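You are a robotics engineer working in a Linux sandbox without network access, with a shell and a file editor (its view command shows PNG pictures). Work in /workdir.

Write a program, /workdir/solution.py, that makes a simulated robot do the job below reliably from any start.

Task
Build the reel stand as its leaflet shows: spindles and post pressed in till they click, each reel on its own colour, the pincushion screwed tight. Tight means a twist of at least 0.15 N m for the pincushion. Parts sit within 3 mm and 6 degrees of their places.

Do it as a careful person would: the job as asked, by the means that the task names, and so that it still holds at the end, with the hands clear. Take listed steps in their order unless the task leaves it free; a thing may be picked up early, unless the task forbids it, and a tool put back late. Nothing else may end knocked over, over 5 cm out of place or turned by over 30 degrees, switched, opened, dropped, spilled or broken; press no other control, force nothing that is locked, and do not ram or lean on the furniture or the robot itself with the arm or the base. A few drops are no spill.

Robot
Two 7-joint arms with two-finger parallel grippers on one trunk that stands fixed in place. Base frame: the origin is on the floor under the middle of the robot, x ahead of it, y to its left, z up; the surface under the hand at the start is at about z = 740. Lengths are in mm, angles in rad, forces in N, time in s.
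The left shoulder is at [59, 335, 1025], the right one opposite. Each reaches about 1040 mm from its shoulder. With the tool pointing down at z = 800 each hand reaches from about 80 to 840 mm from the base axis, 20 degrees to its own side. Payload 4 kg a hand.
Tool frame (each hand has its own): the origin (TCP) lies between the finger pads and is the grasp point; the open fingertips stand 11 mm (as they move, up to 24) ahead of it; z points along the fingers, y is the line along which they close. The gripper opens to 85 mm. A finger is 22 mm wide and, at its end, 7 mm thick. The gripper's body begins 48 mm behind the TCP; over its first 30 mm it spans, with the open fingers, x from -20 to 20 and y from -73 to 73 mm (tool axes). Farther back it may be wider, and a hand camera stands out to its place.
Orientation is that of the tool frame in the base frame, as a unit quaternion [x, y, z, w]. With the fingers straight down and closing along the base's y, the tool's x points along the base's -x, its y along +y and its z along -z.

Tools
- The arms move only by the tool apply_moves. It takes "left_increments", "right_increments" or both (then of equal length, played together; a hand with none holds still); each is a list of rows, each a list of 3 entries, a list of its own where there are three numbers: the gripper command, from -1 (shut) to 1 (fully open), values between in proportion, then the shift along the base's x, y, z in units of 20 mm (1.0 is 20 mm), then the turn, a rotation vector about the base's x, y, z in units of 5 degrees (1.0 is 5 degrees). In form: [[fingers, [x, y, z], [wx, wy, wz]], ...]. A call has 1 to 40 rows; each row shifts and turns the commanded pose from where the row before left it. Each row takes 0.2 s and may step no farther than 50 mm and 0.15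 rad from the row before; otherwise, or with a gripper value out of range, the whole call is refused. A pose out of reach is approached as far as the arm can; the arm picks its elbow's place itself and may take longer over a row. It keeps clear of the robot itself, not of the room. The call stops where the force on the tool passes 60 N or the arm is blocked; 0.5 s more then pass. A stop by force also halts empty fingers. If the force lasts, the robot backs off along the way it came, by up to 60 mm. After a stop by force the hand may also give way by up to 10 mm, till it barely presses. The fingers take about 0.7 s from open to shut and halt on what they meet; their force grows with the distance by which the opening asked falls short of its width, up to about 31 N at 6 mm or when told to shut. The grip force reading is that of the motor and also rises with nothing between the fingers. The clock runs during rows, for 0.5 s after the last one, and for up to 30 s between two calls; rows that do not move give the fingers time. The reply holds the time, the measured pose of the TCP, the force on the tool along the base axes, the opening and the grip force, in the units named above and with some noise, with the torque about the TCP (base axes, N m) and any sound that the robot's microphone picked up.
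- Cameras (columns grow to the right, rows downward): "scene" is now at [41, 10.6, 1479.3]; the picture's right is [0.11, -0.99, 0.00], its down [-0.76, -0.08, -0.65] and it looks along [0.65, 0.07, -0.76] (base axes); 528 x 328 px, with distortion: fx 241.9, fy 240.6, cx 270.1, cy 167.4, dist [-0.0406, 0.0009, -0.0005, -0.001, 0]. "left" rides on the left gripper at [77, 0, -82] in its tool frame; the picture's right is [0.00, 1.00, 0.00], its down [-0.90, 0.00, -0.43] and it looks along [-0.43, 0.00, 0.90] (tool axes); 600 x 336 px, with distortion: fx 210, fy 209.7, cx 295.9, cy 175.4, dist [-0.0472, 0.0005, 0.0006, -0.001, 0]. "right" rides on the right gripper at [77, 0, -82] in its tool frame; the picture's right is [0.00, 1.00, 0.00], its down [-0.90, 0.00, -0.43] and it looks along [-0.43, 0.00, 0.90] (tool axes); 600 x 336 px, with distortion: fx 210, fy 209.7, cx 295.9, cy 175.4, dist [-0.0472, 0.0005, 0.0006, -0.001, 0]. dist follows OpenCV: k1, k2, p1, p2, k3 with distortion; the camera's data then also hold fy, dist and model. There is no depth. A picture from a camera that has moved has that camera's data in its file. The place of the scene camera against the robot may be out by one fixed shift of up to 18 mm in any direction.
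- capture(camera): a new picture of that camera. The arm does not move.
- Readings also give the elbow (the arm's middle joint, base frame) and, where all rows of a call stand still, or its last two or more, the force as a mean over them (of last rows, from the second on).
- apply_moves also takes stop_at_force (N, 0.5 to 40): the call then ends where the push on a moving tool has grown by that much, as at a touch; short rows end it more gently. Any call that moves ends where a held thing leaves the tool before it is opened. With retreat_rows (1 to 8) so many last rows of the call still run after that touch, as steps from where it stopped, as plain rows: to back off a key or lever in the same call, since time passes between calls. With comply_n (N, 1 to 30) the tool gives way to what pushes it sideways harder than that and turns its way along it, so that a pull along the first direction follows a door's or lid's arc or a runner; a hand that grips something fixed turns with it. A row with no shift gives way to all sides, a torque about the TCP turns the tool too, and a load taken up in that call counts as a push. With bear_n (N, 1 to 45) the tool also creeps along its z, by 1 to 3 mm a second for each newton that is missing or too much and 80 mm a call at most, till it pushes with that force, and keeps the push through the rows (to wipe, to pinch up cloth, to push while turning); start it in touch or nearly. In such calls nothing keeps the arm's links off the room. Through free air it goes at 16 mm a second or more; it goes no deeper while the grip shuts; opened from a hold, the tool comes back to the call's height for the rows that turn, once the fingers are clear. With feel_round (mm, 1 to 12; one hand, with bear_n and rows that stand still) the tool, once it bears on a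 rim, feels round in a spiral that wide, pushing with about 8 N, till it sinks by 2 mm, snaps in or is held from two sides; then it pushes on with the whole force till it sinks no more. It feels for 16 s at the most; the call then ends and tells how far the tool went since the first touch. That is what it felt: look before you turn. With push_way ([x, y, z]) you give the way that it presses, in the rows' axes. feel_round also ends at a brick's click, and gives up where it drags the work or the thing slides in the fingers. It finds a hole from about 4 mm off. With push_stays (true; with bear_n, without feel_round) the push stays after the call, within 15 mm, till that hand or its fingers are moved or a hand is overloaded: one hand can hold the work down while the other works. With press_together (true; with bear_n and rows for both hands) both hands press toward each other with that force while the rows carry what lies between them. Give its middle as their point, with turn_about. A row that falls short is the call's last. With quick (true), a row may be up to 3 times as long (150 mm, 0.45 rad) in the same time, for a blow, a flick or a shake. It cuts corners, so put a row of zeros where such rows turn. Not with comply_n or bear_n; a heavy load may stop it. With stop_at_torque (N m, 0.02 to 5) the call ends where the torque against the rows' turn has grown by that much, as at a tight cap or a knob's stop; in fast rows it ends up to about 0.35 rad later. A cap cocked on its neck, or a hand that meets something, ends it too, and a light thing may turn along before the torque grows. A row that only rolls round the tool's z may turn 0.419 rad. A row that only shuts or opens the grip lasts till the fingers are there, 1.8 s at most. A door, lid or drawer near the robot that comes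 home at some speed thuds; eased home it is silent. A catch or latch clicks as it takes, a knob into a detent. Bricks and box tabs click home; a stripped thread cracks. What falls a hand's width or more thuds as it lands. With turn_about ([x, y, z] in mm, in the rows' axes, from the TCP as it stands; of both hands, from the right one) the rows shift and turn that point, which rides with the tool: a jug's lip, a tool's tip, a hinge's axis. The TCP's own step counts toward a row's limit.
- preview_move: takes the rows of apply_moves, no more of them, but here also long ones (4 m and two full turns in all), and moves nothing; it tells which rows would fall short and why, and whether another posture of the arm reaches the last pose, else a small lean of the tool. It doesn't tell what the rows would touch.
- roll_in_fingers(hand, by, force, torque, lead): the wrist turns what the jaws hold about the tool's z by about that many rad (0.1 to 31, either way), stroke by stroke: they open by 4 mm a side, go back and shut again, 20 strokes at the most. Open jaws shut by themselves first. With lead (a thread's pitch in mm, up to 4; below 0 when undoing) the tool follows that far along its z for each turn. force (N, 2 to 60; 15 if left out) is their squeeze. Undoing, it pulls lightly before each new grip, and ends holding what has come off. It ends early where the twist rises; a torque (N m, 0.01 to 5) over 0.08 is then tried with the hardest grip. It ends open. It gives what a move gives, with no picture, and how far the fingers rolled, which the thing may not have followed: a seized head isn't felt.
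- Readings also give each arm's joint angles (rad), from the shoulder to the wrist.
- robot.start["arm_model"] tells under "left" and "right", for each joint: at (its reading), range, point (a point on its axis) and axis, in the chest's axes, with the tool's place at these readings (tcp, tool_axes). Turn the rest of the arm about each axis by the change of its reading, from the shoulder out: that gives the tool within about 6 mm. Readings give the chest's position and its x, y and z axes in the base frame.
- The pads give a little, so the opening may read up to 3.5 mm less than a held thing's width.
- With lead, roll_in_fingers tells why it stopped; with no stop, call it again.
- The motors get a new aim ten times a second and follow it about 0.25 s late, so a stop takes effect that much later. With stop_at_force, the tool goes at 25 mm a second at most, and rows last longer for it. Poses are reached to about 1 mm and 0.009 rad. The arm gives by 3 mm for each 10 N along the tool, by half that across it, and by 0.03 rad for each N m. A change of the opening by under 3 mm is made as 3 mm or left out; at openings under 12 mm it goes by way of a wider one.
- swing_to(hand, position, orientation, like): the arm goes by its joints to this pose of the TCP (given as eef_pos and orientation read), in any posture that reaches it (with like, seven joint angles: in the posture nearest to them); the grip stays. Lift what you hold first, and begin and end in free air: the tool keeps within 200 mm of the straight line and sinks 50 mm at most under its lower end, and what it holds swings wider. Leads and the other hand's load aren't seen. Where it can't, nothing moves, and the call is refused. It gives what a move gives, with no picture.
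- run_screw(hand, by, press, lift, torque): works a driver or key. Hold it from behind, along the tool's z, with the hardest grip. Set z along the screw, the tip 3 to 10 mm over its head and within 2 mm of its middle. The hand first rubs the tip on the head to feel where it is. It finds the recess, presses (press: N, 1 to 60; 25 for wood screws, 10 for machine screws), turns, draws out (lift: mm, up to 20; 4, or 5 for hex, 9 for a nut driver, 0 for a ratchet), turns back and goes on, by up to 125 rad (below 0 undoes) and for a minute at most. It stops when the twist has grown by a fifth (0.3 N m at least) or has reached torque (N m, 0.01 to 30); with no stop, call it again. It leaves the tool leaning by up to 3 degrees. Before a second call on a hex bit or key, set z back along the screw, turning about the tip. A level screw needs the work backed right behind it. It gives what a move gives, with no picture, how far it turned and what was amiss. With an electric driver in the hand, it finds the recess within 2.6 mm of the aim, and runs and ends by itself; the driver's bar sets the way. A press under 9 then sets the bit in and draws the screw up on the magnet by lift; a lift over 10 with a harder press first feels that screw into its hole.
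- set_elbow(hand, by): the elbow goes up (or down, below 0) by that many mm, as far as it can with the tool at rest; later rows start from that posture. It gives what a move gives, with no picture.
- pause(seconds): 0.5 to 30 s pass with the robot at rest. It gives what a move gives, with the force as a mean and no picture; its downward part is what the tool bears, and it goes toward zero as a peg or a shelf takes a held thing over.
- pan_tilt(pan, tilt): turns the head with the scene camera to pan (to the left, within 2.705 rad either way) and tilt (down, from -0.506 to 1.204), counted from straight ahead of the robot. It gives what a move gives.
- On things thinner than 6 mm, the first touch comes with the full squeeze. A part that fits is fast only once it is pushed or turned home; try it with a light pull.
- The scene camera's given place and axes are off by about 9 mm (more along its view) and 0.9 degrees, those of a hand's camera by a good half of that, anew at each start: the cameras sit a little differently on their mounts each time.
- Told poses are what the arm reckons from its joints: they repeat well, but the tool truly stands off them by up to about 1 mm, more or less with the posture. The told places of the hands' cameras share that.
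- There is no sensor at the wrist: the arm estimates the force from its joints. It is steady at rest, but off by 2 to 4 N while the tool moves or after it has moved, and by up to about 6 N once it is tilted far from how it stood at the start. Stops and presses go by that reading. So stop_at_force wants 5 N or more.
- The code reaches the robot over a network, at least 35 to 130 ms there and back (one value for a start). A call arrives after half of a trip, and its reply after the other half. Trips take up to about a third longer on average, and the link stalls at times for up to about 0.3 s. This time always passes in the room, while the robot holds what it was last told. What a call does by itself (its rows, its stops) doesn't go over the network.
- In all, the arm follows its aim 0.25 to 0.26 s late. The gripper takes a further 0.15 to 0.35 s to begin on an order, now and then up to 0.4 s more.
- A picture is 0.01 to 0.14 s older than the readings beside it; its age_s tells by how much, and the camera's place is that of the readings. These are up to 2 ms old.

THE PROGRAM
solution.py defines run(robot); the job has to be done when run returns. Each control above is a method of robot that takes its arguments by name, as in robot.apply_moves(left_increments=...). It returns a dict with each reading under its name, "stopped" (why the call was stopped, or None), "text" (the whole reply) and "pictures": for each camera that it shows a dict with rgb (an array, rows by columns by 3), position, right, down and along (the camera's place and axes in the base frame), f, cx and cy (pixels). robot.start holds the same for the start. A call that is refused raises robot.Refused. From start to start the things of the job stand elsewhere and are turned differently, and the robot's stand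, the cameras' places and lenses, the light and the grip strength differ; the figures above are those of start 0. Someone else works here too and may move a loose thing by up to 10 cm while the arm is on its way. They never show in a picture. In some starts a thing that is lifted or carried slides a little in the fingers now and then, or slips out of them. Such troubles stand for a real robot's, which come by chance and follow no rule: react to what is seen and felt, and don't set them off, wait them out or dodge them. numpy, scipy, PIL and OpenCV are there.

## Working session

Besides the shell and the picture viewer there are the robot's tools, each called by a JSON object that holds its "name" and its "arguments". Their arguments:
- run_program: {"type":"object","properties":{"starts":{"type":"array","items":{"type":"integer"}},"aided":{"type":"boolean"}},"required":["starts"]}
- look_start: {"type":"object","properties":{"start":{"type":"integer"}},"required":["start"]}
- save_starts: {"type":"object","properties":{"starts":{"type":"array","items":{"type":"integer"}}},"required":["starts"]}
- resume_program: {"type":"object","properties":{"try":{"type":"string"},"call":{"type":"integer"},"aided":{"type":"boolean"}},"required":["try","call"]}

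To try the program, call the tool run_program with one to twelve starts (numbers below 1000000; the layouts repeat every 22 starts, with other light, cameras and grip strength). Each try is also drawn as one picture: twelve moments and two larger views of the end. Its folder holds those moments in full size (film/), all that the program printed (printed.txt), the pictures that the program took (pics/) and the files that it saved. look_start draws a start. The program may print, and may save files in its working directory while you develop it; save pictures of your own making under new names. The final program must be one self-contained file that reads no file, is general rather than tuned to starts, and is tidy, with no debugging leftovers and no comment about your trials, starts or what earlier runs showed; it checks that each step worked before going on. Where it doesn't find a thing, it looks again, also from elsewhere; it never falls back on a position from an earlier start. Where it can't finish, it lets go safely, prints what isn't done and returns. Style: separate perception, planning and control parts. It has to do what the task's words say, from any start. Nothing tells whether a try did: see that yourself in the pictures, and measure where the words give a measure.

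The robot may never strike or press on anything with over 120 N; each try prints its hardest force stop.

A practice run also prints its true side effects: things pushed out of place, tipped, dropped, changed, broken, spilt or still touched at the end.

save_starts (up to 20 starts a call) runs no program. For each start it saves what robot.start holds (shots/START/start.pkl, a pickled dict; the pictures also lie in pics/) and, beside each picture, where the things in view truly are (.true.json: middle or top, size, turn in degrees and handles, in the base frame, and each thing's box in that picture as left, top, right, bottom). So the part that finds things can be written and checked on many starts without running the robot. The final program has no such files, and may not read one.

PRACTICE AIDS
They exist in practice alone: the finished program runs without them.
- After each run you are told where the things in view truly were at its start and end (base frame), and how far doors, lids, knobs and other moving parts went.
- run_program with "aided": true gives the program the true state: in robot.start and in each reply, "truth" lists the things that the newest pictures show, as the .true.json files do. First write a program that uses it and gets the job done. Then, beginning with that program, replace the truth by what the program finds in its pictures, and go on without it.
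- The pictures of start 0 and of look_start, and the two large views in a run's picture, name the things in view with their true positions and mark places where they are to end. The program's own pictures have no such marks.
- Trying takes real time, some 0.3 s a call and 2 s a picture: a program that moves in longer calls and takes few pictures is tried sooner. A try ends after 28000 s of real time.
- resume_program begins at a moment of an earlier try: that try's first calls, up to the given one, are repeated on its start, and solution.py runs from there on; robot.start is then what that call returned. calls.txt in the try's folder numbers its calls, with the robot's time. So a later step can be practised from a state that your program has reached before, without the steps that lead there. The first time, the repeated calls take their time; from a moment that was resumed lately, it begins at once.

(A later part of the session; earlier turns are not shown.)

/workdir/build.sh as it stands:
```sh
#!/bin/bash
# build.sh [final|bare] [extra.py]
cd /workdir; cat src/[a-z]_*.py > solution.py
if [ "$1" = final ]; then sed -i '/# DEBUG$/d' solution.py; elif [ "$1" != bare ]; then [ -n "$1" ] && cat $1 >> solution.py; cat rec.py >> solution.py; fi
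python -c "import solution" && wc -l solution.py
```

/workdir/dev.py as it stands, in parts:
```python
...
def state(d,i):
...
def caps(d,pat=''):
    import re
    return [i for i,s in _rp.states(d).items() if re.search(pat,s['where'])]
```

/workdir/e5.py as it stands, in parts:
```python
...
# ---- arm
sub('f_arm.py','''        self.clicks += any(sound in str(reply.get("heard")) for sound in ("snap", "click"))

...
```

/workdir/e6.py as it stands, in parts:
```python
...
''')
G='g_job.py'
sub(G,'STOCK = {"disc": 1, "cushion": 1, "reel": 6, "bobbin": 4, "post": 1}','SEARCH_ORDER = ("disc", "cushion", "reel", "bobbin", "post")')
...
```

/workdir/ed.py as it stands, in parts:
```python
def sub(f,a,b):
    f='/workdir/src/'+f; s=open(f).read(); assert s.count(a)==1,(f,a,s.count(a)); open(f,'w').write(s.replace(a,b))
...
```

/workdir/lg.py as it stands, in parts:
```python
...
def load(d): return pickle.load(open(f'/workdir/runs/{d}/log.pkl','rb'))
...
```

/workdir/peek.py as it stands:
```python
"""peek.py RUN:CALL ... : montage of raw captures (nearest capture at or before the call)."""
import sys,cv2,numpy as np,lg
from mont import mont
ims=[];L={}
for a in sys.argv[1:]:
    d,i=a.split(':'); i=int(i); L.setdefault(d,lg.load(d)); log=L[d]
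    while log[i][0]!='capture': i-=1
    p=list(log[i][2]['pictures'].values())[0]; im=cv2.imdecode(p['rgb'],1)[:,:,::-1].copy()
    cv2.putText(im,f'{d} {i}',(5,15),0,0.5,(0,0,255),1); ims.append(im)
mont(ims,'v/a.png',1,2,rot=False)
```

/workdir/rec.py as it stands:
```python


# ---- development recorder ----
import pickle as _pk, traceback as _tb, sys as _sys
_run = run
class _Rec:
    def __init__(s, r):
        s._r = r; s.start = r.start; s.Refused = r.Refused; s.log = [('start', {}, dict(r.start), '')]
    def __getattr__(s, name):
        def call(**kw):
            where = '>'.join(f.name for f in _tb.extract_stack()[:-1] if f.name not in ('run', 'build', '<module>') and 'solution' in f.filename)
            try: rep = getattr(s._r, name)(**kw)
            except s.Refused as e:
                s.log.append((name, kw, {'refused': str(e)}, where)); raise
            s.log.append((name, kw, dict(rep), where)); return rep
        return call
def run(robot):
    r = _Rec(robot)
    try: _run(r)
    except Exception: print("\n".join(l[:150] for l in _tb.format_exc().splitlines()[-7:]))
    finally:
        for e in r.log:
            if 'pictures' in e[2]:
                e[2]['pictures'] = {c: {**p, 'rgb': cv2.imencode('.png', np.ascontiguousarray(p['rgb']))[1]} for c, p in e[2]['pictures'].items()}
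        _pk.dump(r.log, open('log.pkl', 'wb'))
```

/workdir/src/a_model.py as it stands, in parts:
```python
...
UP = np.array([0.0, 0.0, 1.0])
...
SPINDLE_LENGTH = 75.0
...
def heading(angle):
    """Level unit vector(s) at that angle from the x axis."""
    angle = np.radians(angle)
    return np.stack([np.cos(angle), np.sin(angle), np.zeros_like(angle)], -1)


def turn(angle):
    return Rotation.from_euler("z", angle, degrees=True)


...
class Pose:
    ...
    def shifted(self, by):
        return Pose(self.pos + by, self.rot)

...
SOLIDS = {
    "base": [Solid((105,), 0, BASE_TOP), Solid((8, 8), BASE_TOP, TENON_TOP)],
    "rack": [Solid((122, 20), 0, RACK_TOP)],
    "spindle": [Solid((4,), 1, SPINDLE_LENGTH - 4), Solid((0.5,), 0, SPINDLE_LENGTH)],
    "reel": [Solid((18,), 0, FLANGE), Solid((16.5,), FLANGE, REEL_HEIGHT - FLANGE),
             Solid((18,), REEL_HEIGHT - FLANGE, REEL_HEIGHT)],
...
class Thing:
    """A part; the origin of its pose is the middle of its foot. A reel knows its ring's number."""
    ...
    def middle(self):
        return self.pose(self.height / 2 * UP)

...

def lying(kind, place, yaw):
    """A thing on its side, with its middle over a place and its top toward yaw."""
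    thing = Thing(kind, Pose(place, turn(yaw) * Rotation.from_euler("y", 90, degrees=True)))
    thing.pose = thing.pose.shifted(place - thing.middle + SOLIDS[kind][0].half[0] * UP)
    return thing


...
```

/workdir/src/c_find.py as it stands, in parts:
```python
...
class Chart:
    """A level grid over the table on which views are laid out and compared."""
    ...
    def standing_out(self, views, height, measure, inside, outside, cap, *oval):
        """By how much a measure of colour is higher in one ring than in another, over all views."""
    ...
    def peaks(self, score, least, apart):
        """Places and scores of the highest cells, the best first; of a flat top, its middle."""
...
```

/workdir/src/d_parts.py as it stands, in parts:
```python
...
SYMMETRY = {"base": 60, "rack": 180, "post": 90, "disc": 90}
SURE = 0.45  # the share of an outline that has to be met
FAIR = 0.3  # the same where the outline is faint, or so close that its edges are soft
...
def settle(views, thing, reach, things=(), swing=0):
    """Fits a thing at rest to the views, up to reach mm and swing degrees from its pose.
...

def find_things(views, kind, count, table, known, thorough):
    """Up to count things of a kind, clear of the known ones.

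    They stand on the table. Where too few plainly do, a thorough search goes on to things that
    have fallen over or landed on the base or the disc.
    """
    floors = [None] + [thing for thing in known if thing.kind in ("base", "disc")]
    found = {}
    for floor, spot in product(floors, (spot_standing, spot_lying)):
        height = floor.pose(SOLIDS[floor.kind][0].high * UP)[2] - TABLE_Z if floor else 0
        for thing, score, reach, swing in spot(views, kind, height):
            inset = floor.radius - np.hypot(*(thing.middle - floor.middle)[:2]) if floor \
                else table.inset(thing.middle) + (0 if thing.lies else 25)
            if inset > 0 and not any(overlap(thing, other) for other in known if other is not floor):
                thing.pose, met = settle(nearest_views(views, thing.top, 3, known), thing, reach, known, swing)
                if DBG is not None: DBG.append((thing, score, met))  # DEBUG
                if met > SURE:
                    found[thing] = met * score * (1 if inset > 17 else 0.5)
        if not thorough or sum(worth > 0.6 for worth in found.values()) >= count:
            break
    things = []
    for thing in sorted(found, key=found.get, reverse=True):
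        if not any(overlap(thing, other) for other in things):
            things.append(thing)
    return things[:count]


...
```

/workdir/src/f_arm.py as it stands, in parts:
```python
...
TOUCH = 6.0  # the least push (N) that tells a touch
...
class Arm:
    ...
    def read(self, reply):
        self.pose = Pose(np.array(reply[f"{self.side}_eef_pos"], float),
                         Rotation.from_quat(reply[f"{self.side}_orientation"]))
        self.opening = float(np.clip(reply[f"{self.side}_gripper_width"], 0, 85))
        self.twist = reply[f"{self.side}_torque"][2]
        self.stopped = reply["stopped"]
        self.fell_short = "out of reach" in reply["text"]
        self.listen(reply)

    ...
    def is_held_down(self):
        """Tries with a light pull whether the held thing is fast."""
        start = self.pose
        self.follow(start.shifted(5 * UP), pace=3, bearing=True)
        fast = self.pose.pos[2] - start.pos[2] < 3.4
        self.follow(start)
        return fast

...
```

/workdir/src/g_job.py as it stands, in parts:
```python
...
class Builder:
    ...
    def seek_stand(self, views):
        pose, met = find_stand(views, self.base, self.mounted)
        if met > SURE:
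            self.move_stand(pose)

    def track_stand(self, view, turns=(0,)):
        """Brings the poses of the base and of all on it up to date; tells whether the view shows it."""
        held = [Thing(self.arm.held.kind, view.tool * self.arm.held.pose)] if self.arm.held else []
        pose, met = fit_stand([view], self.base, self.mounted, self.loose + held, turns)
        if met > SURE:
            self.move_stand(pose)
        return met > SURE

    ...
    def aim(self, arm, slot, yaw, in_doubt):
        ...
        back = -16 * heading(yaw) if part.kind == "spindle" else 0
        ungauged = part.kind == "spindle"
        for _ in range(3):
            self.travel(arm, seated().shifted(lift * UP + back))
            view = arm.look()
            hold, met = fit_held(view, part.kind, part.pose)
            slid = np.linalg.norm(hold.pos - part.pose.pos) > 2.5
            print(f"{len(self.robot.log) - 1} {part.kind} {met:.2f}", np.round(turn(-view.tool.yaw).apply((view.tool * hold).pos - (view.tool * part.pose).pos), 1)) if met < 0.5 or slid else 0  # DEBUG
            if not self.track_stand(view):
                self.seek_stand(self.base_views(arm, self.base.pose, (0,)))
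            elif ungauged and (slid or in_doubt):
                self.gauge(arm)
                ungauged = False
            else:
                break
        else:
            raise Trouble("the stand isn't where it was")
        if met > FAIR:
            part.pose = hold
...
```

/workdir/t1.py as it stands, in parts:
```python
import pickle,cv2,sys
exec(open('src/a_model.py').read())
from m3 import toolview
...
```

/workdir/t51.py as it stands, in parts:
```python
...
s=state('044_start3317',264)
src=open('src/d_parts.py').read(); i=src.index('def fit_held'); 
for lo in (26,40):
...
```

View /workdir/v/a.png

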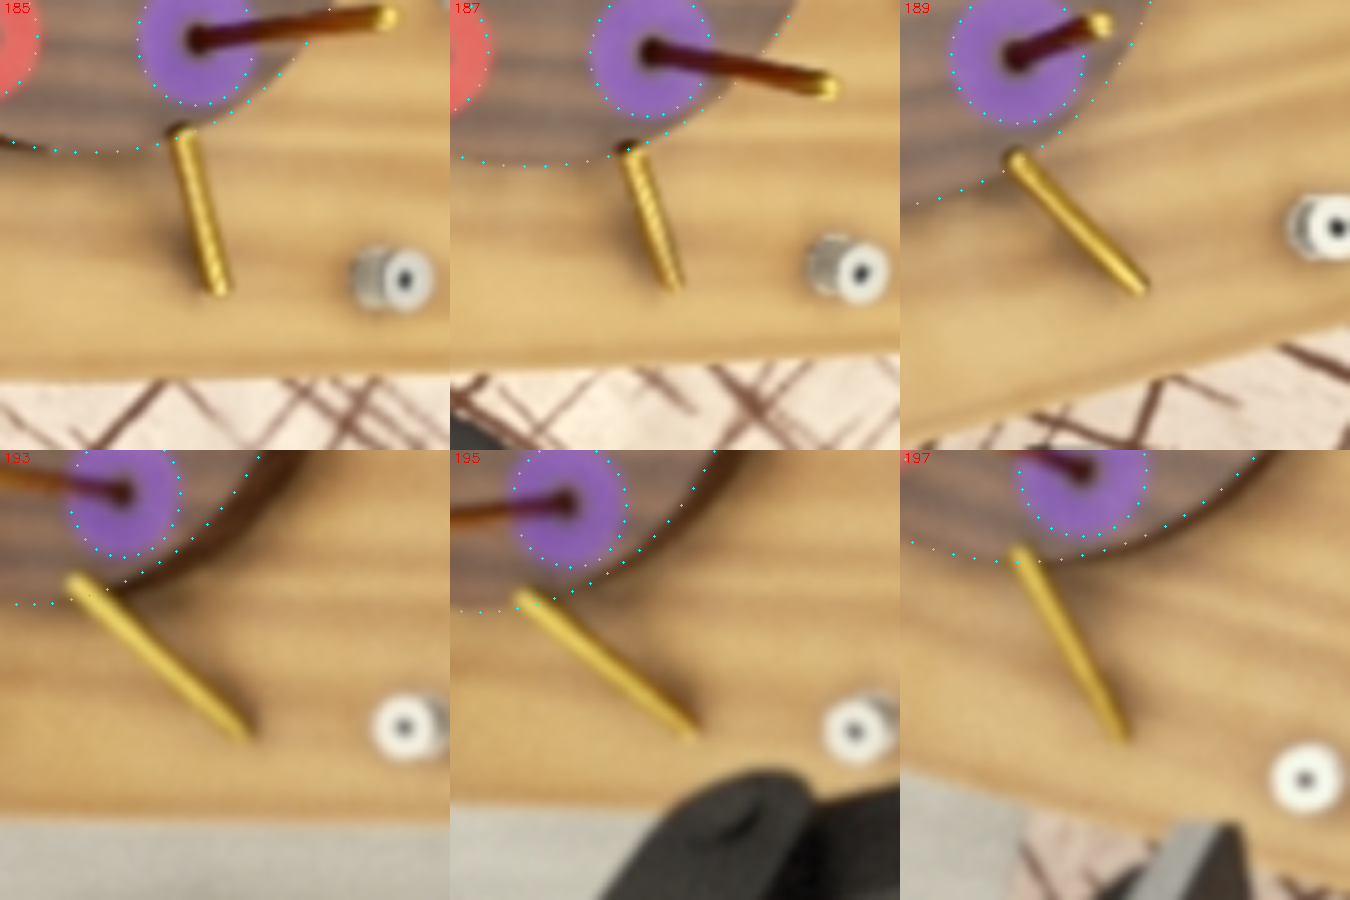

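```bash
cd /workdir && cat src/c_find.py src/e_plan.py src/e_up.py; python peek.py 045_start4400:78 045_start4400:80 045_start4400:83 045_start4400:60
```

```text
# ======================================================================================
# Perception: the base and the cameras' mounts
# ======================================================================================

RING = [circle(21.3, BASE_TOP, "vivid", count=32)]


class Chart:
    """A level grid over the table on which views are laid out and compared."""

    def __init__(self, step):
        self.step = step
        self.xs, self.ys = np.arange(440, 900, step), np.arange(-640, 640, step)

    def lay(self, view, height, image):
        """An image as it falls on a level above the table, and where it is valid."""
        pixels = view.project(plane(self.xs, self.ys, TABLE_Z + height))
        return view.sample(pixels, image), view.sample(pixels, view.free)

    def ring_mean(self, values, valid, inner, outer, stretch=0, yaw=0):
        """The mean over a ring round each cell, and the share of the ring that is valid.

        The ring may be stretched to an oval, both ways along yaw.
        """
        offsets = around(np.ceil((outer + stretch) / self.step)) * self.step
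        along, across, _ = abs(turn(-yaw).apply(offsets)).T
        radius = np.hypot(np.maximum(along - stretch, 0), across).reshape(round(len(offsets) ** 0.5), -1)
        kernel = ((radius >= inner) & (radius <= outer)).astype(np.float32)
        share, total = (cv2.filter2D(a, -1, kernel / kernel.sum(), borderType=cv2.BORDER_CONSTANT)
                        for a in (valid, values * valid))
        return total / np.maximum(share, 0.05), share

    def standing_out(self, views, height, measure, inside, outside, cap, *oval):
        """By how much a measure of colour is higher in one ring than in another, over all views."""
        total = weight = 0
        for view in views:
            laid = self.lay(view, height, measure(view.rgb))
            (first, share), (second, rest) = (self.ring_mean(*laid, *r, *oval) for r in (inside, outside))
            away = np.hypot(self.xs[:, None] - view.camera.pos[0], self.ys - view.camera.pos[1])
            trust = (share > 0.75) * (rest > 0.4) / (1 + (away / 250) ** 4)
            total, weight = total + trust * np.clip(first - second, -cap, cap) / cap, weight + trust
        return total / (weight + 0.05)

    def peaks(self, score, least, apart):
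        """Places and scores of the highest cells, the best first; of a flat top, its middle."""
        score, found, cells = score.copy(), [], plane(self.xs, self.ys, TABLE_Z)
        while (top := score.max()) > least and len(found) < 24:
            away = np.linalg.norm(cells - cells[score == top][0], axis=-1)
            flat = (away < min(apart, 20)) & (score >= 0.95 * top)
            found.append((cells[flat].mean(0), float(top)))
            score[away < apart] = -np.inf
        return found

    def pattern(self, score, points, yaws, least):
        """The pose at which a set of points collects the highest mean score, or None."""
        pose = None
        for yaw in yaws:
            steps = (turn(yaw).apply(points)[:, :2] / self.step).round().astype(int)
            mean = np.mean([np.roll(score, -step, (0, 1)) for step in steps], 0)
            for place, least in self.peaks(mean, least, np.inf):
                pose = upright(place, yaw)
        return pose


def vividness(rgb):
    return np.ptp(rgb, axis=-1)


def spot_base(views):
    """A rough pose of the base by its six vivid rings, or None."""
    chart = Chart(3.0)
    rings = chart.standing_out(views, BASE_TOP, vividness, (8, 18), (24, 29), 0.2)
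    return chart.pattern(rings, HOLES, range(0, 60, 3), 0.42)


def ring_pixels(view, base):
    """The middles of the rings that the view shows whole, by their number."""
    found = {}
    for k, place in enumerate(base(HOLES)):
        if view.shows(place + RING[0].points).mean() > 0.8:
            pose, met = fit([view], RING, upright(place), play((9, 9, 9)), 12)
            if met > 0.75:
                found[k] = view.project(pose(BASE_TOP * UP))
    return found


def finger_edges():
    """The outlines of the open fingers' pads and grey strips, in the tool frame."""
    lines = [((11, 43.75, 6), (11, 43.75, -25), "light", 12),
             ((11, 49, -25), (11, 49, -2), "light", 10),
             ((11, 49, 8), (11, 43.75, 8), "blue", 5),
             ((9, 42.35, 10.1), (-7, 42.35, 10.1), "dark", 8),
             ((-10.55, 42.35, 4), (-10.55, 42.35, -22), "dark", 10)]
    mirror = np.array([1, -1, 1])
    return [line(a, b, channel, count) for a, b, channel, count in lines] \
        + [line(b * mirror, a * mirror, channel, count) for a, b, channel, count in lines]


def finger_pixels(views):
    """Where the open pads lie in the picture, as pairs of a tool point and its pixel."""
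    view = copy(views[0])
    view.rgb = np.median([each.rgb for each in views], 0)
    view.free = np.ones_like(view.free)
    shifts = view.tool.rot.apply(around(6, 0.5)[:, [2, 0, 1]])
    start = view.tool.shifted(shifts[edge_scores([view], finger_edges(), view.tool, shifts).argmax()])
    pose, met = fit([view], finger_edges(), start, play((3, 3, 3), (0, 0, 0.3), view.tool.rot), 2.5)
    pads = np.array([[5.0, 44, -8], [5.0, -44, -8]])
    return list(zip(pads, view.project(pose(pads)))) if met > 0.7 else []


def calibrate(views, base):
    """Sets the mount of a camera's views by the base's rings and by its own fingers.

    Gives the mount, the base's pose and the remaining error in pixels.
    """
    rings = [(view, ring_pixels(view, base)) for view in views]
    rings = [(view, found) for view, found in rings if len(found) >= 3]
    if len(rings) < 3:
        return np.zeros(6), base, np.inf

    def misses(x, fingers):
        for view in views:
            view.set_mount(x[:6])
        middles = upright(x[6:9], x[9])(HOLES + BASE_TOP * UP)
        slack = x[10:].reshape(-1, 3)
        seen = [view.project(middles[k] + off) - pixel
                for (view, found), off in zip(rings, slack) for k, pixel in found.items()]
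        seen += [views[0].project(views[0].tool(point)) - pixel for point, pixel in fingers]
        return np.r_[np.ravel(seen) / 0.15, x[:3] / 6, x[3:6] / 0.015, slack.ravel() / 0.7,
                     (x[8] - TABLE_Z) / 3]

    x = np.r_[np.zeros(6), base.pos, base.yaw, np.zeros(3 * len(rings))]
    x = least_squares(misses, x, x_scale="jac", args=([],)).x
    x = least_squares(misses, x, x_scale="jac", loss="soft_l1", f_scale=3,
                      args=(finger_pixels(views),)).x
    error = 0.15 * np.median(abs(misses(x, [])[:2 * sum(len(found) for _, found in rings)]))
    return x[:6], upright(x[6:9], x[9]), error


# ======================================================================================
# Planning
# ======================================================================================

PITCHES = (15, 20, 25, 30, 35, 40, 45)


class Trouble(Exception):
    """A step can't be planned, or didn't go as planned."""


@dataclass(eq=False)
class Slot:
    """A place on the stand for a kind of thing, given relative to the part in another slot.

    Once filled it knows its part, the side of the arm that brought it, and whether it is home.
    """
    kind: str
    carrier: "Slot"
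    offset: np.ndarray
    ring: int = -1
    part: Thing = None
    side: str = None
    home: bool = False

    @property
    def seat(self):
        return upright(self.carrier.part.pose(self.offset), self.carrier.part.pose.yaw)


def list_slots(base):
    """The places on the stand in the leaflet's order; within a step, the farthest first."""
    def far_first(points):
        return np.argsort(-base.pose(points)[:, 0])

    ground = Slot("base", None, np.zeros(3), part=base)
    spindles = [Slot("spindle", ground, HOLES[k] + HOLE_FLOOR * UP, k) for k in far_first(HOLES)]
    reels = [Slot("reel", slot, (BASE_TOP - HOLE_FLOOR) * UP, slot.ring) for slot in spindles]
    post = Slot("post", ground, BASE_TOP * UP)
    disc = Slot("disc", post, POST_SHOULDER * UP)
    bobbins = [Slot("bobbin", disc, PINS[k] + DISC_PLATE * UP) for k in far_first(PINS)]
    return spindles + reels + [post, disc] + bobbins + [Slot("cushion", post, CUSHION_SEAT * UP)]


def choose(loose, slot, attempt):
    """The thing to take for a slot: the nearest that fits, and another one at each new attempt."""
    fitting = [thing for thing in loose if thing.kind == slot.kind and not thing.lies
               and (slot.kind != "reel" or thing.ring == slot.ring)]
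    if not fitting:
        raise Trouble(f"no {slot.kind} stands in sight")
    return sorted(fitting, key=lambda thing: thing.pose.pos[0])[attempt % len(fitting)]


@dataclass(frozen=True)
class Grip:
    """How a kind of thing is taken: width, room for each finger and the best lean of the hand.

    The thing's axis crosses the pads at depth along the tool, and their lowest corner stays
    at one of the heights above the thing's foot.
    """
    width: float
    room: float
    pitch: float
    depth: float
    heights: tuple

    @property
    def opening(self):
        return self.width + 2 * self.room


GRIPS = {
    "spindle": Grip(8, 9, 25, 5.5, (26,)),
    "reel": Grip(36, 6, 22, 7, (12, 28)),
    "post": Grip(28, 9, 20, 5.5, (56,)),
    "disc": Grip(28, 5, 20, 22, (DISC_PLATE + 2,)),
    "bobbin": Grip(21, 5, 15, 22, (2,)),
    "cushion": Grip(44, 5, 20, 16, (5,)),
}


def hand_turn(yaw, pitch):
    """The hand leaning by pitch toward yaw, with its camera on the upper side."""
    return turn(yaw) * Rotation.from_euler("y", -pitch, degrees=True) * Rotation.from_quat([1, 0, 0, 0])


def nominal_hold(kind, pitch, height):
    """The pose in the tool frame of a thing that is gripped as planned."""
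    rot = hand_turn(0, pitch)
    crossing = rot.apply([0, 0, GRIPS[kind].depth])
    corner = rot.apply([-11, 0, 24])
    return Pose(np.array([-crossing[0], 0, height - corner[2]]), rot).inv()


def centred_hold(tool, pose, pads):
    """The pose in the tool frame of a thing once the fingers have shut on it, pads mm up its axis."""
    local = tool.inv() * pose
    axis = local.rot.apply(UP)
    rot = hand_turn(0, np.degrees(np.arctan2(axis[0], -axis[2]))).inv()
    return Pose(local(pads * UP) * [1, 0, 1] - rot.apply(pads * UP), rot)


@dataclass(frozen=True)
class Reach:
    """What an arm can reach, by the distance of its wrist from its shoulder."""
    shoulder: np.ndarray
    span: float
    hand: float

    def margin(self, tool):
        away = np.linalg.norm(tool([0, 0, -self.hand]) - self.shoulder)
        return min(self.span - 15 - away, away - 255)

    def bearing(self, place):
        return np.degrees(np.arctan2(place[1] - self.shoulder[1], place[0] - self.shoulder[0]))

    def aloft(self, rot):
        """The tool's pose at a turn of the hand, with the wrist high up where it can turn freely."""
        return Pose(self.shoulder + [420, 0, 260] + rot.apply([0, 0, self.hand]), rot)


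def is_askew(tool):
    """Whether the hand leans far, or with its camera on the lower side."""
    camera_rise, _, rise = tool.rot.as_matrix()[2]
    return camera_rise < -0.1 or rise > -0.67


def clearance(tool, opening, things, table):
    """The least gap between the hand and the things or the cards."""
    points = tool(hand_points(opening))
    near = [thing for thing in things if np.linalg.norm(thing.pose.pos[:2] - tool.pos[:2]) < 400]
    return min([table.gap_to_cards(points).min()] + [thing.distance(points).min() for thing in near])


def awkwardness(reach, tools, opening, things, table, lift):
    """A cost for poses of the tool that grows near the end of the arm's reach and near things.

    The hand has to reach lift mm higher too.
    """
    margin = min(reach.margin(tool.shifted(up * UP)) for tool in tools for up in (0, lift))
    if margin <= 0:
        return np.inf
    gap = min(clearance(tool, opening, things, table) for tool in tools)
    return (max(0, 30 - margin) / 20) ** 2 + (max(0, 7 - gap) / 1.5) ** 2


def best_stance(reach, kind, pose, hold, things, table, lift, sweep=0):
    """The cost and yaw of the best way to stand over a thing at pose, holding it as hold.

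    The hand has to turn by sweep either way from there.
    """
    bearing = reach.bearing(pose.pos)
    if kind in SYMMETRY:
        offsets = wrap(pose.yaw - bearing + np.arange(4) * 90.0)
    else:
        offsets = np.arange(-100, 101, 10.0)
    best = np.inf, bearing
    for offset in sorted(offsets[abs(offsets) < 105], key=abs):
        cost = (offset / 45) ** 2
        if cost >= best[0]:
            break
        tools = [upright(pose.pos, bearing + offset + way) * hold.inv() for way in {-sweep, sweep}]
        cost += awkwardness(reach, tools, GRIPS[kind].opening, things, table, lift)
        if cost < best[0]:
            best = cost, bearing + offset
    return best


@dataclass(frozen=True)
class Transfer:
    """Which arm takes a thing, how it holds it, and the thing's yaw to the hand when taken."""
    cost: float
    side: str
    hold: Pose
    yaw: float


def plan_transfer(reaches, thing, seat, things, table, sweep):
    """The best way to bring a thing to its seat with one lean of the hand, or None."""
    grip, others = GRIPS[thing.kind], [other for other in things if other is not thing]
    plans = []
    for (side, reach), pitch, height in product(reaches.items(), PITCHES, grip.heights):
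        hold = nominal_hold(thing.kind, pitch, height)
        take, yaw = best_stance(reach, thing.kind, thing.pose, hold, others, table, 140)
        if np.isfinite(take):
            put, _ = best_stance(reach, thing.kind, seat, hold, others, table, 90, sweep)
            across = max(0, -thing.pose.pos[1] * np.sign(reach.shoulder[1])) / 60
            cost = take + put + across + ((pitch - grip.pitch) / 8) ** 2 + 2 * (height > grip.heights[0])
            plans.append(Transfer(cost, side, hold, yaw))
    return min((plan for plan in plans if np.isfinite(plan.cost)), key=lambda p: p.cost, default=None)


def screwing_stance(reach, cushion, things, table, sweep):
    """The hold and middle yaw with which the hand, as upright as it can be, turns the cushion."""
    others = [other for other in things if other is not cushion]
    stances = []
    for pitch in PITCHES:
        hold = nominal_hold("cushion", pitch, GRIPS["cushion"].heights[0])
        cost, yaw = best_stance(reach, "cushion", cushion.pose, hold, others, table, 60, sweep)
        stances.append((cost + (pitch / 15) ** 2, hold, yaw))
    return min(stances, key=lambda stance: stance[0])[1:]


def pressing_pose(reach, top):
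    """The tool's pose, as upright as the arm reaches, with its shut fingertips on a point."""
    for pitch in range(0, 31, 5):
        rot = hand_turn(reach.bearing(top), pitch)
        tool = Pose(top + rot.apply([pitch / 8, 0, -24]), rot)
        if reach.margin(tool.shifted(20 * UP)) > 0:
            break
    return tool


def safe_height(start, goal, hang, things):
    """The tool's height at which all that hangs from it passes over the things on the way."""
    way = np.linspace(start[:2], goal[:2], 12)
    tops = [thing.top[2] for thing in things
            if np.linalg.norm(way - thing.pose.pos[:2], axis=1).min() < thing.radius + 110]
    return max(tops + [TABLE_Z + 20]) + 16 + hang


def viewpoint(target, yaw, pitch, distance):
    """The tool's pose at which its camera looks at a target from that far."""
    rot = hand_turn(yaw, pitch)
    return Pose(target - rot.apply(CAMERA_PLACE + distance * CAMERA_AXIS + [15, 0, 0]), rot)


# ======================================================================================
# Planning: a thing that has fallen over
# ======================================================================================

# How the hand may lean from a lying thing's axis, and how far from its foot the pads may begin.
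LEANS_AND_HEIGHTS = {
    "spindle": ((75, 66, -38), (32, 42, 52)),
    "reel": ((66, 60, -36), (9,)),
    "post": ((72, 62, -36), (30, 55)),
    "cushion": ((60, -36), (3,)),
}


@dataclass(frozen=True)
class Righting:
    """Which arm takes a lying thing, the tool's pose in its frame, its width there and where it goes."""
    cost: float
    side: str
    start: Pose
    grasp: Pose
    width: float
    goal: Pose

    @property
    def opening(self):
        return min(85, self.width + 12)


def lying_grasps(thing):
    """Ways to take a lying thing: the tool's pose in its frame, its width, whether it can stand then.

    To stand it up the fingers close across it, leaning toward its foot. Steeper grasps, and
    those by its two ends, only serve to move it to a better place. Its own x points down.
    """
    leans, heights = LEANS_AND_HEIGHTS[thing.kind]
    width, below = GRIPS[thing.kind].width, min(SOLIDS[thing.kind][0].half[0] - 0.5, 12)
    for lean, height in product(leans + (90, 110, 125), heights):
        rot = hand_turn(0 if lean > 0 else 180, lean)
        tips = rot.apply(fingertips(width))
        yield Pose(np.array([below - tips[:, 0].max(), 0, height - tips[:, 2].min()]), rot), width, lean < 90
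    for lean, yaw in product((0, 15, 30), (90, -90)) if thing.kind in ("spindle", "reel") else ():
        rot = lying(thing.kind, UP, 0).pose.rot.inv() * hand_turn(yaw, lean)
        low, high = rot.apply(fingertips(thing.height))
        under = low + [0, min(0.5, 0.06 * below) if lean else 0.5, 0] * (high - low)
        yield Pose([below, 0, thing.height / 2] - under, rot), thing.height, False


def free_spots(reach, things, table):
    """A few roomy places on the table near an arm."""
    spots = plane(np.arange(table.low[0] + 50, 740, 15), np.arange(table.low[1] + 50, table.high[1] - 50, 15),
                  TABLE_Z).reshape(-1, 3)
    room = np.min([thing.distance(spots + 5 * UP) for thing in things], 0)
    worth, chosen = np.minimum(room, 70) - abs(spots[:, 1] - reach.shoulder[1]) / 10, []
    for _ in range(5):
        chosen.append(spots[worth.argmax()])
        worth[np.linalg.norm(spots - chosen[-1], axis=1) < 60] = -np.inf
    return chosen


def resting_poses(kind, stands, reach, things, table):
    """Where a thing may be set down, each with a cost: a standing spindle in the rack, all else on the table."""
    if kind == "spindle" and stands:
        spots = [seat.pos for rack in things if rack.kind == "rack" for seat in rack_seats(rack)
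                 if all(thing.distance(seat(40 * UP)) > 5 for thing in things)]
    else:
        spots = free_spots(reach, things, table)
    for spot, offset in product(spots, (-20, 20, -50, 50, -85, 85)):
        yaw = reach.bearing(spot) + offset
        rest = Thing(kind, upright(spot, yaw)) if stands else lying(kind, spot, yaw + 180)
        axis = rest.pose(np.outer(np.linspace(0, rest.height, 7), UP))
        if stands or min(thing.distance(axis).min() for thing in things) > rest.radius + 5:
            yield rest.pose, (offset / 60) ** 2


def plan_righting(reaches, thing, things, table):
    """The ways to stand a lying thing up or to lay it where that is easier, the best first."""
    others, plans = [other for other in things if other is not thing], []
    starts = [thing.pose] + [thing.end_for_end] * (thing.kind == "reel")
    off_floor = 6 * UP * (thing.pose.pos[2] - thing.radius > TABLE_Z + 5)
    rests = {(side, stands): list(resting_poses(thing.kind, stands, reach, others, table))
             for side, reach in reaches.items() for stands in (True, False)}

    def cost(reach, tool, width):
        backward = max(0, -tool.rot.apply(UP) @ heading(reach.bearing(tool.pos)))
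        return (backward / 0.15) ** 2 + awkwardness(reach, [tool], min(85, width + 12), others, table, 80)

    for (side, reach), start in product(reaches.items(), starts):
        for grasp, width, stands in lying_grasps(thing):
            take = cost(reach, (start * grasp).shifted(off_floor), width)
            if take < 30:
                put, goal = min(((cost(reach, goal * grasp, width) + askance, goal)
                                 for goal, askance in rests[side, stands]), key=itemgetter(0), default=(np.inf, None))
                if put < 30:
                    plans.append(Righting(take + put + 8 * (not stands), side, start, grasp, width, goal))
    return sorted(plans, key=lambda plan: plan.cost)
```

View /workdir/v/a.png

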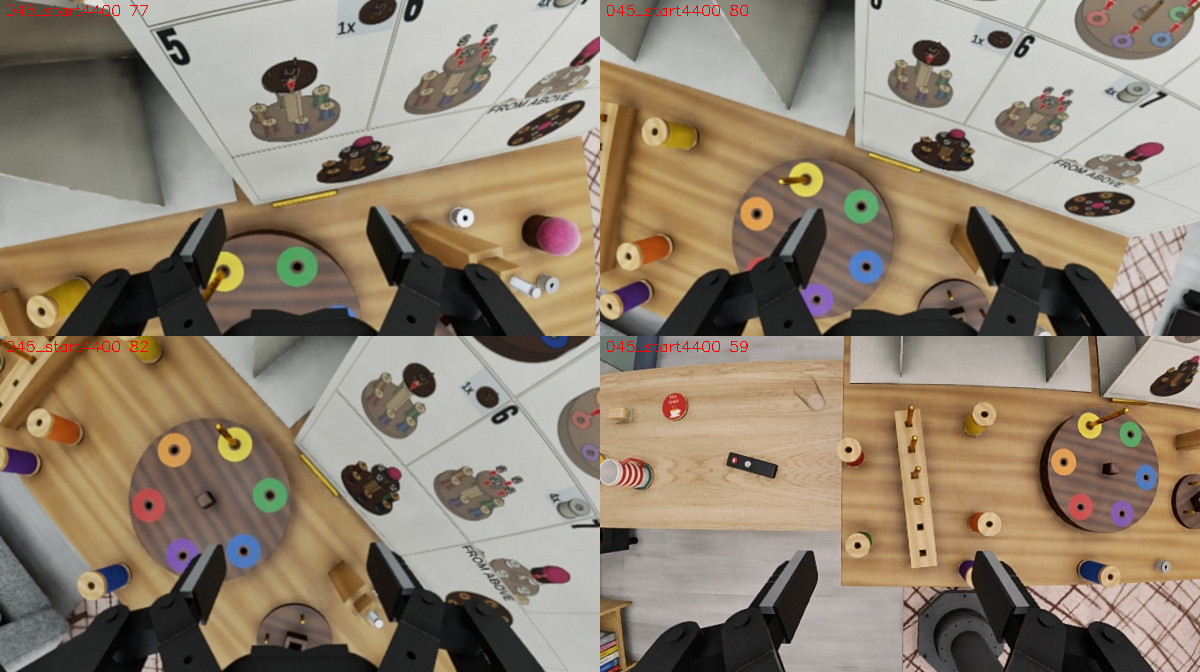

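```bash
cd /workdir && for d in runs/0{2,3,4}*; do if grep -q "left the fingers" $d/printed.txt 2>/dev/null; then echo "$(basename $d) $(grep -o 'the [a-z]* has left' $d/printed.txt | awk '{print $2}' | tr '\n' ' ') | $(grep -o 'inspect [a-z]* \[[^]]*\]' $d/printed.txt | head -1) | $(grep -o '^Stopped: [^.]*' $d/printed.txt)"; fi; done; ls runs | wc -l; ls runs | cut -c1-3 | uniq -c | tail -22 | tr '\n' ' '; cat resume.py
```

```text
024_start10 spindle  |  | Stopped: the spindle couldn't be fitted
035_start25 spindle  | inspect spindle [ 646. -100.  744.] | Stopped: the spindle couldn't be fitted
035_start28 reel  | inspect reel [755. 336. 758.] | 
039_start42 disc  |  | 
040_start549 reel  |  | Stopped: the reel couldn't be fitted
040_start751 spindle  | inspect spindle [ 672. -151.  744.] | 
042_start2201 reel  |  | 
042_start2204 spindle  | inspect spindle [714. 119. 744.] | 
044_start3313 reel reel reel bobbin  | inspect reel [581. 172. 758.] | 
044_start3314 spindle  |  | 
044_start3315 spindle post  |  | 
044_start3320 reel cushion  |  | 
045_start3320 bobbin  |  | 
045_start4400 spindle  | inspect spindle [842. -68. 744.] | Stopped: the spindle couldn't be fitted
045_start4401 spindle  |  | Stopped: the spindle couldn't be fitted
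147
      6 024       4 025       2 026       2 027       3 028       1 029       2 030       2 031       3 032       3 033       3 034      10 035       1 036       1 037       6 038      12 039      12 040       1 041      12 042       1 043      12 044       6 045 """resume.py RUN CALL [extra.py]: writes a solution.py that goes on from that call with the current sources."""
import sys,pickle,os,io,contextlib,base64,subprocess
from replay import *
d,n=sys.argv[1],int(sys.argv[2]); f=f'/workdir/runs/{d}/snap{n}.pkl'
if not os.path.exists(f):
    m=module(d); fake=Fake(load(d),n+1); b=m.Builder(fake)
    with contextlib.redirect_stdout(io.StringIO()):
        try: b.build()
        except End: pass
    assert fake.i==n+1,fake.i
    b.robot=None
    for a in b.arms.values(): a.robot=None
    pickle.dump(b,open(f,'wb'))
subprocess.run('./build.sh bare',shell=True)
stub=f'''
import pickle as _p, io as _io, base64 as _b
class _U(_p.Unpickler):
    def find_class(s,m,n): return (_B if n=='Builder' else globals()[n]) if m=='sol' else super().find_class(m,n)
_B=Builder
def _make(robot):
    b=_U(_io.BytesIO(_b.b64decode({base64.b64encode(open(f,'rb').read())!r}))).load()
    b.robot=robot
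    for a in b.arms.values(): a.robot=robot
    def build():
        todo=[s for s in b.slots if not s.home]
        if b.arm.held and not todo[0].part:
            try: b.put(b.arm,todo[0])
            except Trouble as t: print(t); b.let_go(); b.look_again(todo[0].kind,0)
        for s in todo[:_N]: b.fill(s)
    b.build=build
    return b
_N=99
_run0=run
def run(robot):
    global Builder
    globals()['_Builder']=Builder; Builder=_make
    try: _run0(robot)
    finally: Builder=_B
'''
extra=open(sys.argv[3]).read() if len(sys.argv)>3 else ''
open('solution.py','a').write(stub+extra+open('rec.py').read())
```

```bash
cd /workdir && cat > t54.py <<'E'
import lg,glob,os,numpy as np
for f in sorted(glob.glob('runs/04[0-9]*/log.pkl')):
    d=f.split('/')[1]; L=lg.load(d); out=[]
    for i,(n,kw,r,w) in enumerate(L):
        if w.endswith('is_held_down>follow') and not L[i-1][3].endswith('is_held_down>follow'):
            s='left' if 'left_increments' in kw else 'right'
            out.append((round(r[s+'_eef_pos'][2]-L[i-1][2][s+'_eef_pos'][2],1),L[i-1][2][s+'_ft_force'][2],r[s+'_ft_force'][2]))
    if out: print(d[:3],d[9:],out,end=' | ')
E
python t54.py; cat ed.py; cat x9.py; cat drops.py | head -30
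```

```text
040 1054 [(0.3, 2.0, -6.0)] | 040 1155 [(0.4, 2.1, -2.8)] | 040 1256 [(0.5, 1.5, -7.4)] | 040 246 [(0.4, 1.5, -7.4)] | 040 347 [(0.7, -0.2, -7.7)] | 040 448 [(0.5, -0.2, -8.7)] | 040 650 [(0.1, 0.6, -8.4)] | 040 751 [(0.3, 0.8, -5.8)] | 040 852 [(0.1, -0.2, -9.1)] | 040 953 [(0.5, -0.2, -8.0)] | 041 145 [(0.5, -1.7, -9.4), (0.1, -0.6, -7.1)] | 042 2200 [(0.2, -0.9, -9.4)] | 042 2201 [(0.4, 1.1, -8.0)] | 042 2202 [(0.4, 1.7, -7.6)] | 042 2203 [(0.4, 0.4, -8.4)] | 042 2204 [(0.4, 0.1, -6.9)] | 042 2205 [(0.1, 0.9, -8.0)] | 042 2206 [(0.3, 0.9, -5.1)] | 042 2207 [(0.0, 1.3, -7.1)] | 042 2208 [(0.4, -0.4, -7.8)] | 042 2209 [(0.3, -0.5, -9.4)] | 042 2210 [(0.5, -1.3, -7.9)] | 042 2211 [(0.0, 1.8, -6.5)] | 044 3310 [(0.0, 0.0, -8.9)] | 044 3311 [(0.1, 2.3, -5.7)] | 044 3312 [(0.4, -0.2, -8.7)] | 044 3313 [(0.4, 0.7, -7.8)] | 044 3314 [(0.0, 0.8, -8.3)] | 044 3315 [(0.1, 2.6, -6.0)] | 044 3316 [(0.1, 1.7, -7.0)] | 044 3317 [(0.1, 1.4, -7.7)] | 044 3318 [(0.7, -1.5, -10.5)] | 044 3319 [(0.4, 0.2, -6.6)] | 044 3320 [(0.2, 1.4, -6.2)] | 044 3321 [(0.2, 0.4, -7.4)] | 045 3313 [(0.5, 1.4, -3.4)] | 045 3317 [(3.5, -5.7, -9.8), (0.1, 0.5, -5.1)] | 045 3320 [(0.4, 2.0, -6.1)] | 045 4402 [(0.8, -1.4, -8.8)] | def sub(f,a,b):
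    f='/workdir/src/'+f; s=open(f).read(); assert s.count(a)==1,(f,a,s.count(a)); open(f,'w').write(s.replace(a,b))
def between(f,a,b,new):
    f='/workdir/src/'+f; s=open(f).read(); i=s.index(a); j=s.index(b,i+1) if b else len(s); open(f,'w').write(s[:i]+new+s[j:])

_ihd=Arm.is_held_down; _cnt=[0]
def _first_false(self):
    z=self.pose.pos[2]; r=_ihd(self); _cnt[0]+=1
    print('pull test',_cnt[0],r,round(z,1))
    return r and _cnt[0]>1
Arm.is_held_down=_first_false
from dev import *
import lg
def rounds(d):
    """calibrated views of each look-round of a staged-drop run, with the true lying things"""
    f=f'/workdir/runs/{d}/rounds.pkl'
    L=lg.load(d)
    def view(i,mount):
        side=L[i][1]['camera']; p=L[i][2]['pictures'][side]; r=next(L[j][2] for j in range(i,-1,-1) if side+'_eef_pos' in L[j][2])
        v=View({**p,'rgb':cv2.imdecode(p['rgb'],1)},Pose(np.array(r[side+'_eef_pos'],float),Rotation.from_quat(r[side+'_orientation'])),min(85,max(0,r[side+'_gripper_width'])),mount); v.side=side; v.i=i; v.truth=L[i][2].get('truth',[]); return v
    C=[i for i,e in enumerate(L) if e[0]=='capture']
    if not os.path.exists(f):
        m={}; allv=[]
        for side in('right','left'):
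            vs=[view(i,np.zeros(6)) for i in C if 'survey' in L[i][3] and L[i][1]['camera']==side]
            m[side],base,err=calibrate(vs,spot_base(vs)); allv+=vs
        base=align_with_tenon(allv,base); t=find_table(allv,base)
        pickle.dump((m,base.pos,base.yaw,(t.low,t.high,t.back),ring_hues(allv,base)),open(f,'wb'))
    m,bp,by,t,hues=pickle.load(open(f,'rb'))
    S=[i for i in C if 'sweep' in L[i][3] and 'survey' not in L[i][3]]
    R=[[view(i,m[L[i][1]['camera']]) for i in S[k:k+6]] for k in range(0,len(S),6)]
    first=[view(i,m[L[i][1]['camera']]) for i in C if 'survey' in L[i][3]]
    return first,R,Thing('base',upright(bp,by)),Table(*t)
def truth(vs):
    out={}
    for v in vs:
        for t in v.truth:
            if not any(n==t['name'] and np.linalg.norm(np.subtract(o['centre'],t['centre']))<6 for (n,_),o in out.items()): out[t['name'],len(out)]=t
    return list(out.values())
import os
```

```bash
cd /workdir && cp -r src src_v3 && python - <<'E'
from ed import *
sub('f_arm.py','''        self.twist = reply[f"{self.side}_torque"][2]
''','''        self.load, self.twist = -reply[f"{self.side}_ft_force"][2], reply[f"{self.side}_torque"][2]
''')
sub('f_arm.py','''        """Tries with a light pull whether the held thing is fast."""''','''        """Tries with a light pull whether the held thing is fast: it stays down, or it weighs too much."""''')
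sub('f_arm.py','''fast = self.pose.pos[2] - start.pos[2] < 3.4
''','''fast = self.pose.pos[2] - start.pos[2] < 3.4 or self.load > TOUCH
''')
sub('g_job.py','''    def track_stand(self, view, turns=(0,)):''','''    def track_stand(self, view):''')
sub('g_job.py','''self.mounted, self.loose + held, turns)''','''self.mounted, self.loose + held)''')
sub('g_job.py','''            self.track_stand(view)
            pose, met = settle([view], part, 3, self.things)''','''            if not self.track_stand(view):
                self.seek_stand([view])
            pose, met = settle([view], part, 3, self.things)''')
# leaning spindles
sub('a_model.py','''def lying(kind, place, yaw):
    """A thing on its side, with its middle over a place and its top toward yaw."""
    thing = Thing(kind, Pose(place, turn(yaw) * Rotation.from_euler("y", 90, degrees=True)))
    thing.pose = thing.pose.shifted(place - thing.middle + SOLIDS[kind][0].half[0] * UP)
    return thing
''','''def lying(kind, place, yaw, lean=0.0):
    """A thing on its side, with its middle over a place and its top toward yaw, raised by lean."""
    thing = Thing(kind, Pose(place, turn(yaw) * Rotation.from_euler("y", 90 - lean, degrees=True)))
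    height = SOLIDS[kind][0].half[0] + abs(thing.middle - place)[2]
    thing.pose = thing.pose.shifted(place - thing.middle + height * UP)
    return thing
''')
sub('d_parts.py','''def find_things(''','''def spot_leaning(views, kind, floor):
    """The same for a spindle that lies with one end up on something."""
    chart, found = Chart(2.0), []
    along = np.linspace(-0.43, 0.43, 7) * SPINDLE_LENGTH
    for lean in LEANS if kind == "spindle" and not floor else ():
        heights = 4 + (along + SPINDLE_LENGTH / 2) * np.sin(np.radians(lean))
        layers = [chart.standing_out(views, height, yellowness, (0, 2), (6, 10), 0.17) for height in heights]
        for yaw in range(0, 360, 6):
            score = chart.gather(layers, np.outer(along * np.cos(np.radians(lean)), heading(yaw)))
            found += [(lying(kind, place, yaw, lean), s, 4, 5) for place, s in chart.peaks(score, 0.35, 60)]
    return sorted(found, key=itemgetter(1), reverse=True)[:8]


def find_things(''')
sub('d_parts.py','''(spot_standing, spot_lying)):''','''(spot_standing, spot_lying, spot_leaning)):''')
sub('d_parts.py','''SURE = 0.45''','''LEANS = (18, 25, 33)  # how steeply a long thing may lie, propped up at one end
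SURE = 0.45''')
sub('c_find.py','''    def pattern(self, score, points, yaws, least):''','''    def gather(self, layers, offsets):
        """For each cell, the mean of what several layers of scores hold, each at its offset from there."""
        steps = (offsets[:, :2] / self.step).round().astype(int)
        return np.mean([np.roll(layer, -step, (0, 1)) for layer, step in zip(layers, steps)], 0)

    def pattern(self, score, points, yaws, least):''')
sub('c_find.py','''            steps = (turn(yaw).apply(points)[:, :2] / self.step).round().astype(int)
            mean = np.mean([np.roll(score, -step, (0, 1)) for step in steps], 0)
''','''            mean = self.gather([score] * len(points), turn(yaw).apply(points))
''')
E
cat > t53.py <<'E'
import dev,time
from dev import *
d=sys.argv[1]
cs=[i for i in caps(d,'look_again') ]
groups=[cs[k:k+6] for k in range(0,len(cs),6)]
for g in groups[:int(sys.argv[2])]:
    ns=[state(d,i) for i in g]; views=[n.v for n in ns]; n=ns[-1]
    known=[t for t in n.things if t.kind!='spindle' or t in n.mounted]
    t0=time.time(); c=spot_leaning(views,'spindle',0); print('lean',round(time.time()-t0,1),[(t.middle.round().tolist(),round(t.pose.tilt),round(s,2)) for t,s,*_ in c])
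    dev.DBG=[]; t0=time.time()
    r=find_things(views,'spindle',1,n.table,known,True)
    print(g,round(time.time()-t0,1),[(t.middle,round(t.pose.tilt)) for t in r])
    print([(t.middle.round().tolist(),round(s,2),round(m,2)) for t,s,m in dev.DBG])
E
python t53.py 045_start4401 4
```

```text
lean 2.5 [([576.0, -47.0, 756.0], 72, 0.6), ([582.0, -43.0, 760.0], 65, 0.56), ([575.0, -48.0, 756.0], 72, 0.55), ([755.0, 33.0, 764.0], 57, 0.5), ([780.0, 48.0, 764.0], 57, 0.5), ([783.0, 36.0, 764.0], 57, 0.49), ([755.0, 39.0, 764.0], 57, 0.48), ([783.0, 39.0, 764.0], 57, 0.47)]
[117, 119, 122, 125, 127, 130] 21.4 [(array([577.7, -46.6, 755.6]), 72)]
[([578.0, -47.0, 756.0], 0.6, 0.63), ([585.0, -41.0, 760.0], 0.56, 0.58), ([578.0, -47.0, 756.0], 0.55, 0.62), ([751.0, 35.0, 764.0], 0.5, 0.28), ([783.0, 53.0, 764.0], 0.5, 0.27), ([785.0, 33.0, 764.0], 0.49, 0.26), ([755.0, 36.0, 764.0], 0.48, 0.24), ([782.0, 41.0, 764.0], 0.47, 0.13), ([758.0, 30.0, 765.0], 0.55, 0.13)]
lean 2.2 [([575.0, -48.0, 756.0], 72, 0.61), ([583.0, -42.0, 760.0], 65, 0.55), ([574.0, -48.0, 756.0], 72, 0.5), ([756.0, 32.0, 764.0], 57, 0.5), ([577.0, -47.0, 756.0], 72, 0.5), ([780.0, 49.0, 764.0], 57, 0.5), ([756.0, 43.0, 764.0], 57, 0.47), ([755.0, 39.0, 764.0], 57, 0.47)]
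[160, 162, 164, 168, 170, 173] 19.9 [(array([576.9, -46.6, 755.6]), 72)]
[([577.0, -47.0, 756.0], 0.61, 0.72), ([584.0, -41.0, 760.0], 0.55, 0.62), ([577.0, -47.0, 756.0], 0.5, 0.71), ([756.0, 32.0, 764.0], 0.5, 0.24), ([577.0, -47.0, 756.0], 0.5, 0.71), ([784.0, 52.0, 764.0], 0.5, 0.23), ([754.0, 38.0, 764.0], 0.47, 0.18), ([755.0, 34.0, 764.0], 0.47, 0.21), ([759.0, 31.0, 765.0], 0.56, 0.13)]
lean 2.5 [([576.0, -47.0, 756.0], 72, 0.72), ([582.0, -42.0, 760.0], 65, 0.63), ([575.0, -47.0, 756.0], 72, 0.61), ([576.0, -47.0, 756.0], 72, 0.54), ([773.0, 53.0, 764.0], 57, 0.54), ([757.0, 31.0, 764.0], 57, 0.52), ([759.0, 29.0, 764.0], 57, 0.52), ([771.0, 52.0, 764.0], 57, 0.51)]
[185, 187, 189, 193, 195, 197] 20.0 [(array([576.8, -46.1, 755.6]), 72)]
[([577.0, -46.0, 756.0], 0.72, 0.73), ([583.0, -41.0, 760.0], 0.63, 0.65), ([577.0, -46.0, 756.0], 0.61, 0.73), ([577.0, -46.0, 756.0], 0.54, 0.73), ([777.0, 57.0, 764.0], 0.54, 0.26), ([753.0, 32.0, 764.0], 0.52, 0.26), ([756.0, 32.0, 764.0], 0.52, 0.21), ([768.0, 49.0, 764.0], 0.51, 0.23), ([756.0, 31.0, 765.0], 0.55, 0.08)]
lean 2.2 [([575.0, -47.0, 756.0], 72, 0.66), ([575.0, -47.0, 756.0], 72, 0.56), ([583.0, -42.0, 760.0], 65, 0.56), ([756.0, 44.0, 764.0], 57, 0.52), ([576.0, -47.0, 756.0], 72, 0.51), ([581.0, -44.0, 760.0], 65, 0.51), ([757.0, 47.0, 764.0], 57, 0.49), ([755.0, 42.0, 764.0], 57, 0.48)]
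[205, 208, 211, 215, 217, 219] 19.9 [(array([575.8, -46.7, 755.6]), 72)]
[([576.0, -47.0, 756.0], 0.66, 0.69), ([576.0, -47.0, 756.0], 0.56, 0.69), ([581.0, -42.0, 760.0], 0.56, 0.5), ([754.0, 40.0, 764.0], 0.52, 0.23), ([576.0, -47.0, 756.0], 0.51, 0.69), ([580.0, -45.0, 760.0], 0.51, 0.49), ([754.0, 41.0, 764.0], 0.49, 0.17), ([752.0, 40.0, 764.0], 0.48, 0.22), ([753.0, 31.0, 765.0], 0.55, 0.08)]
```

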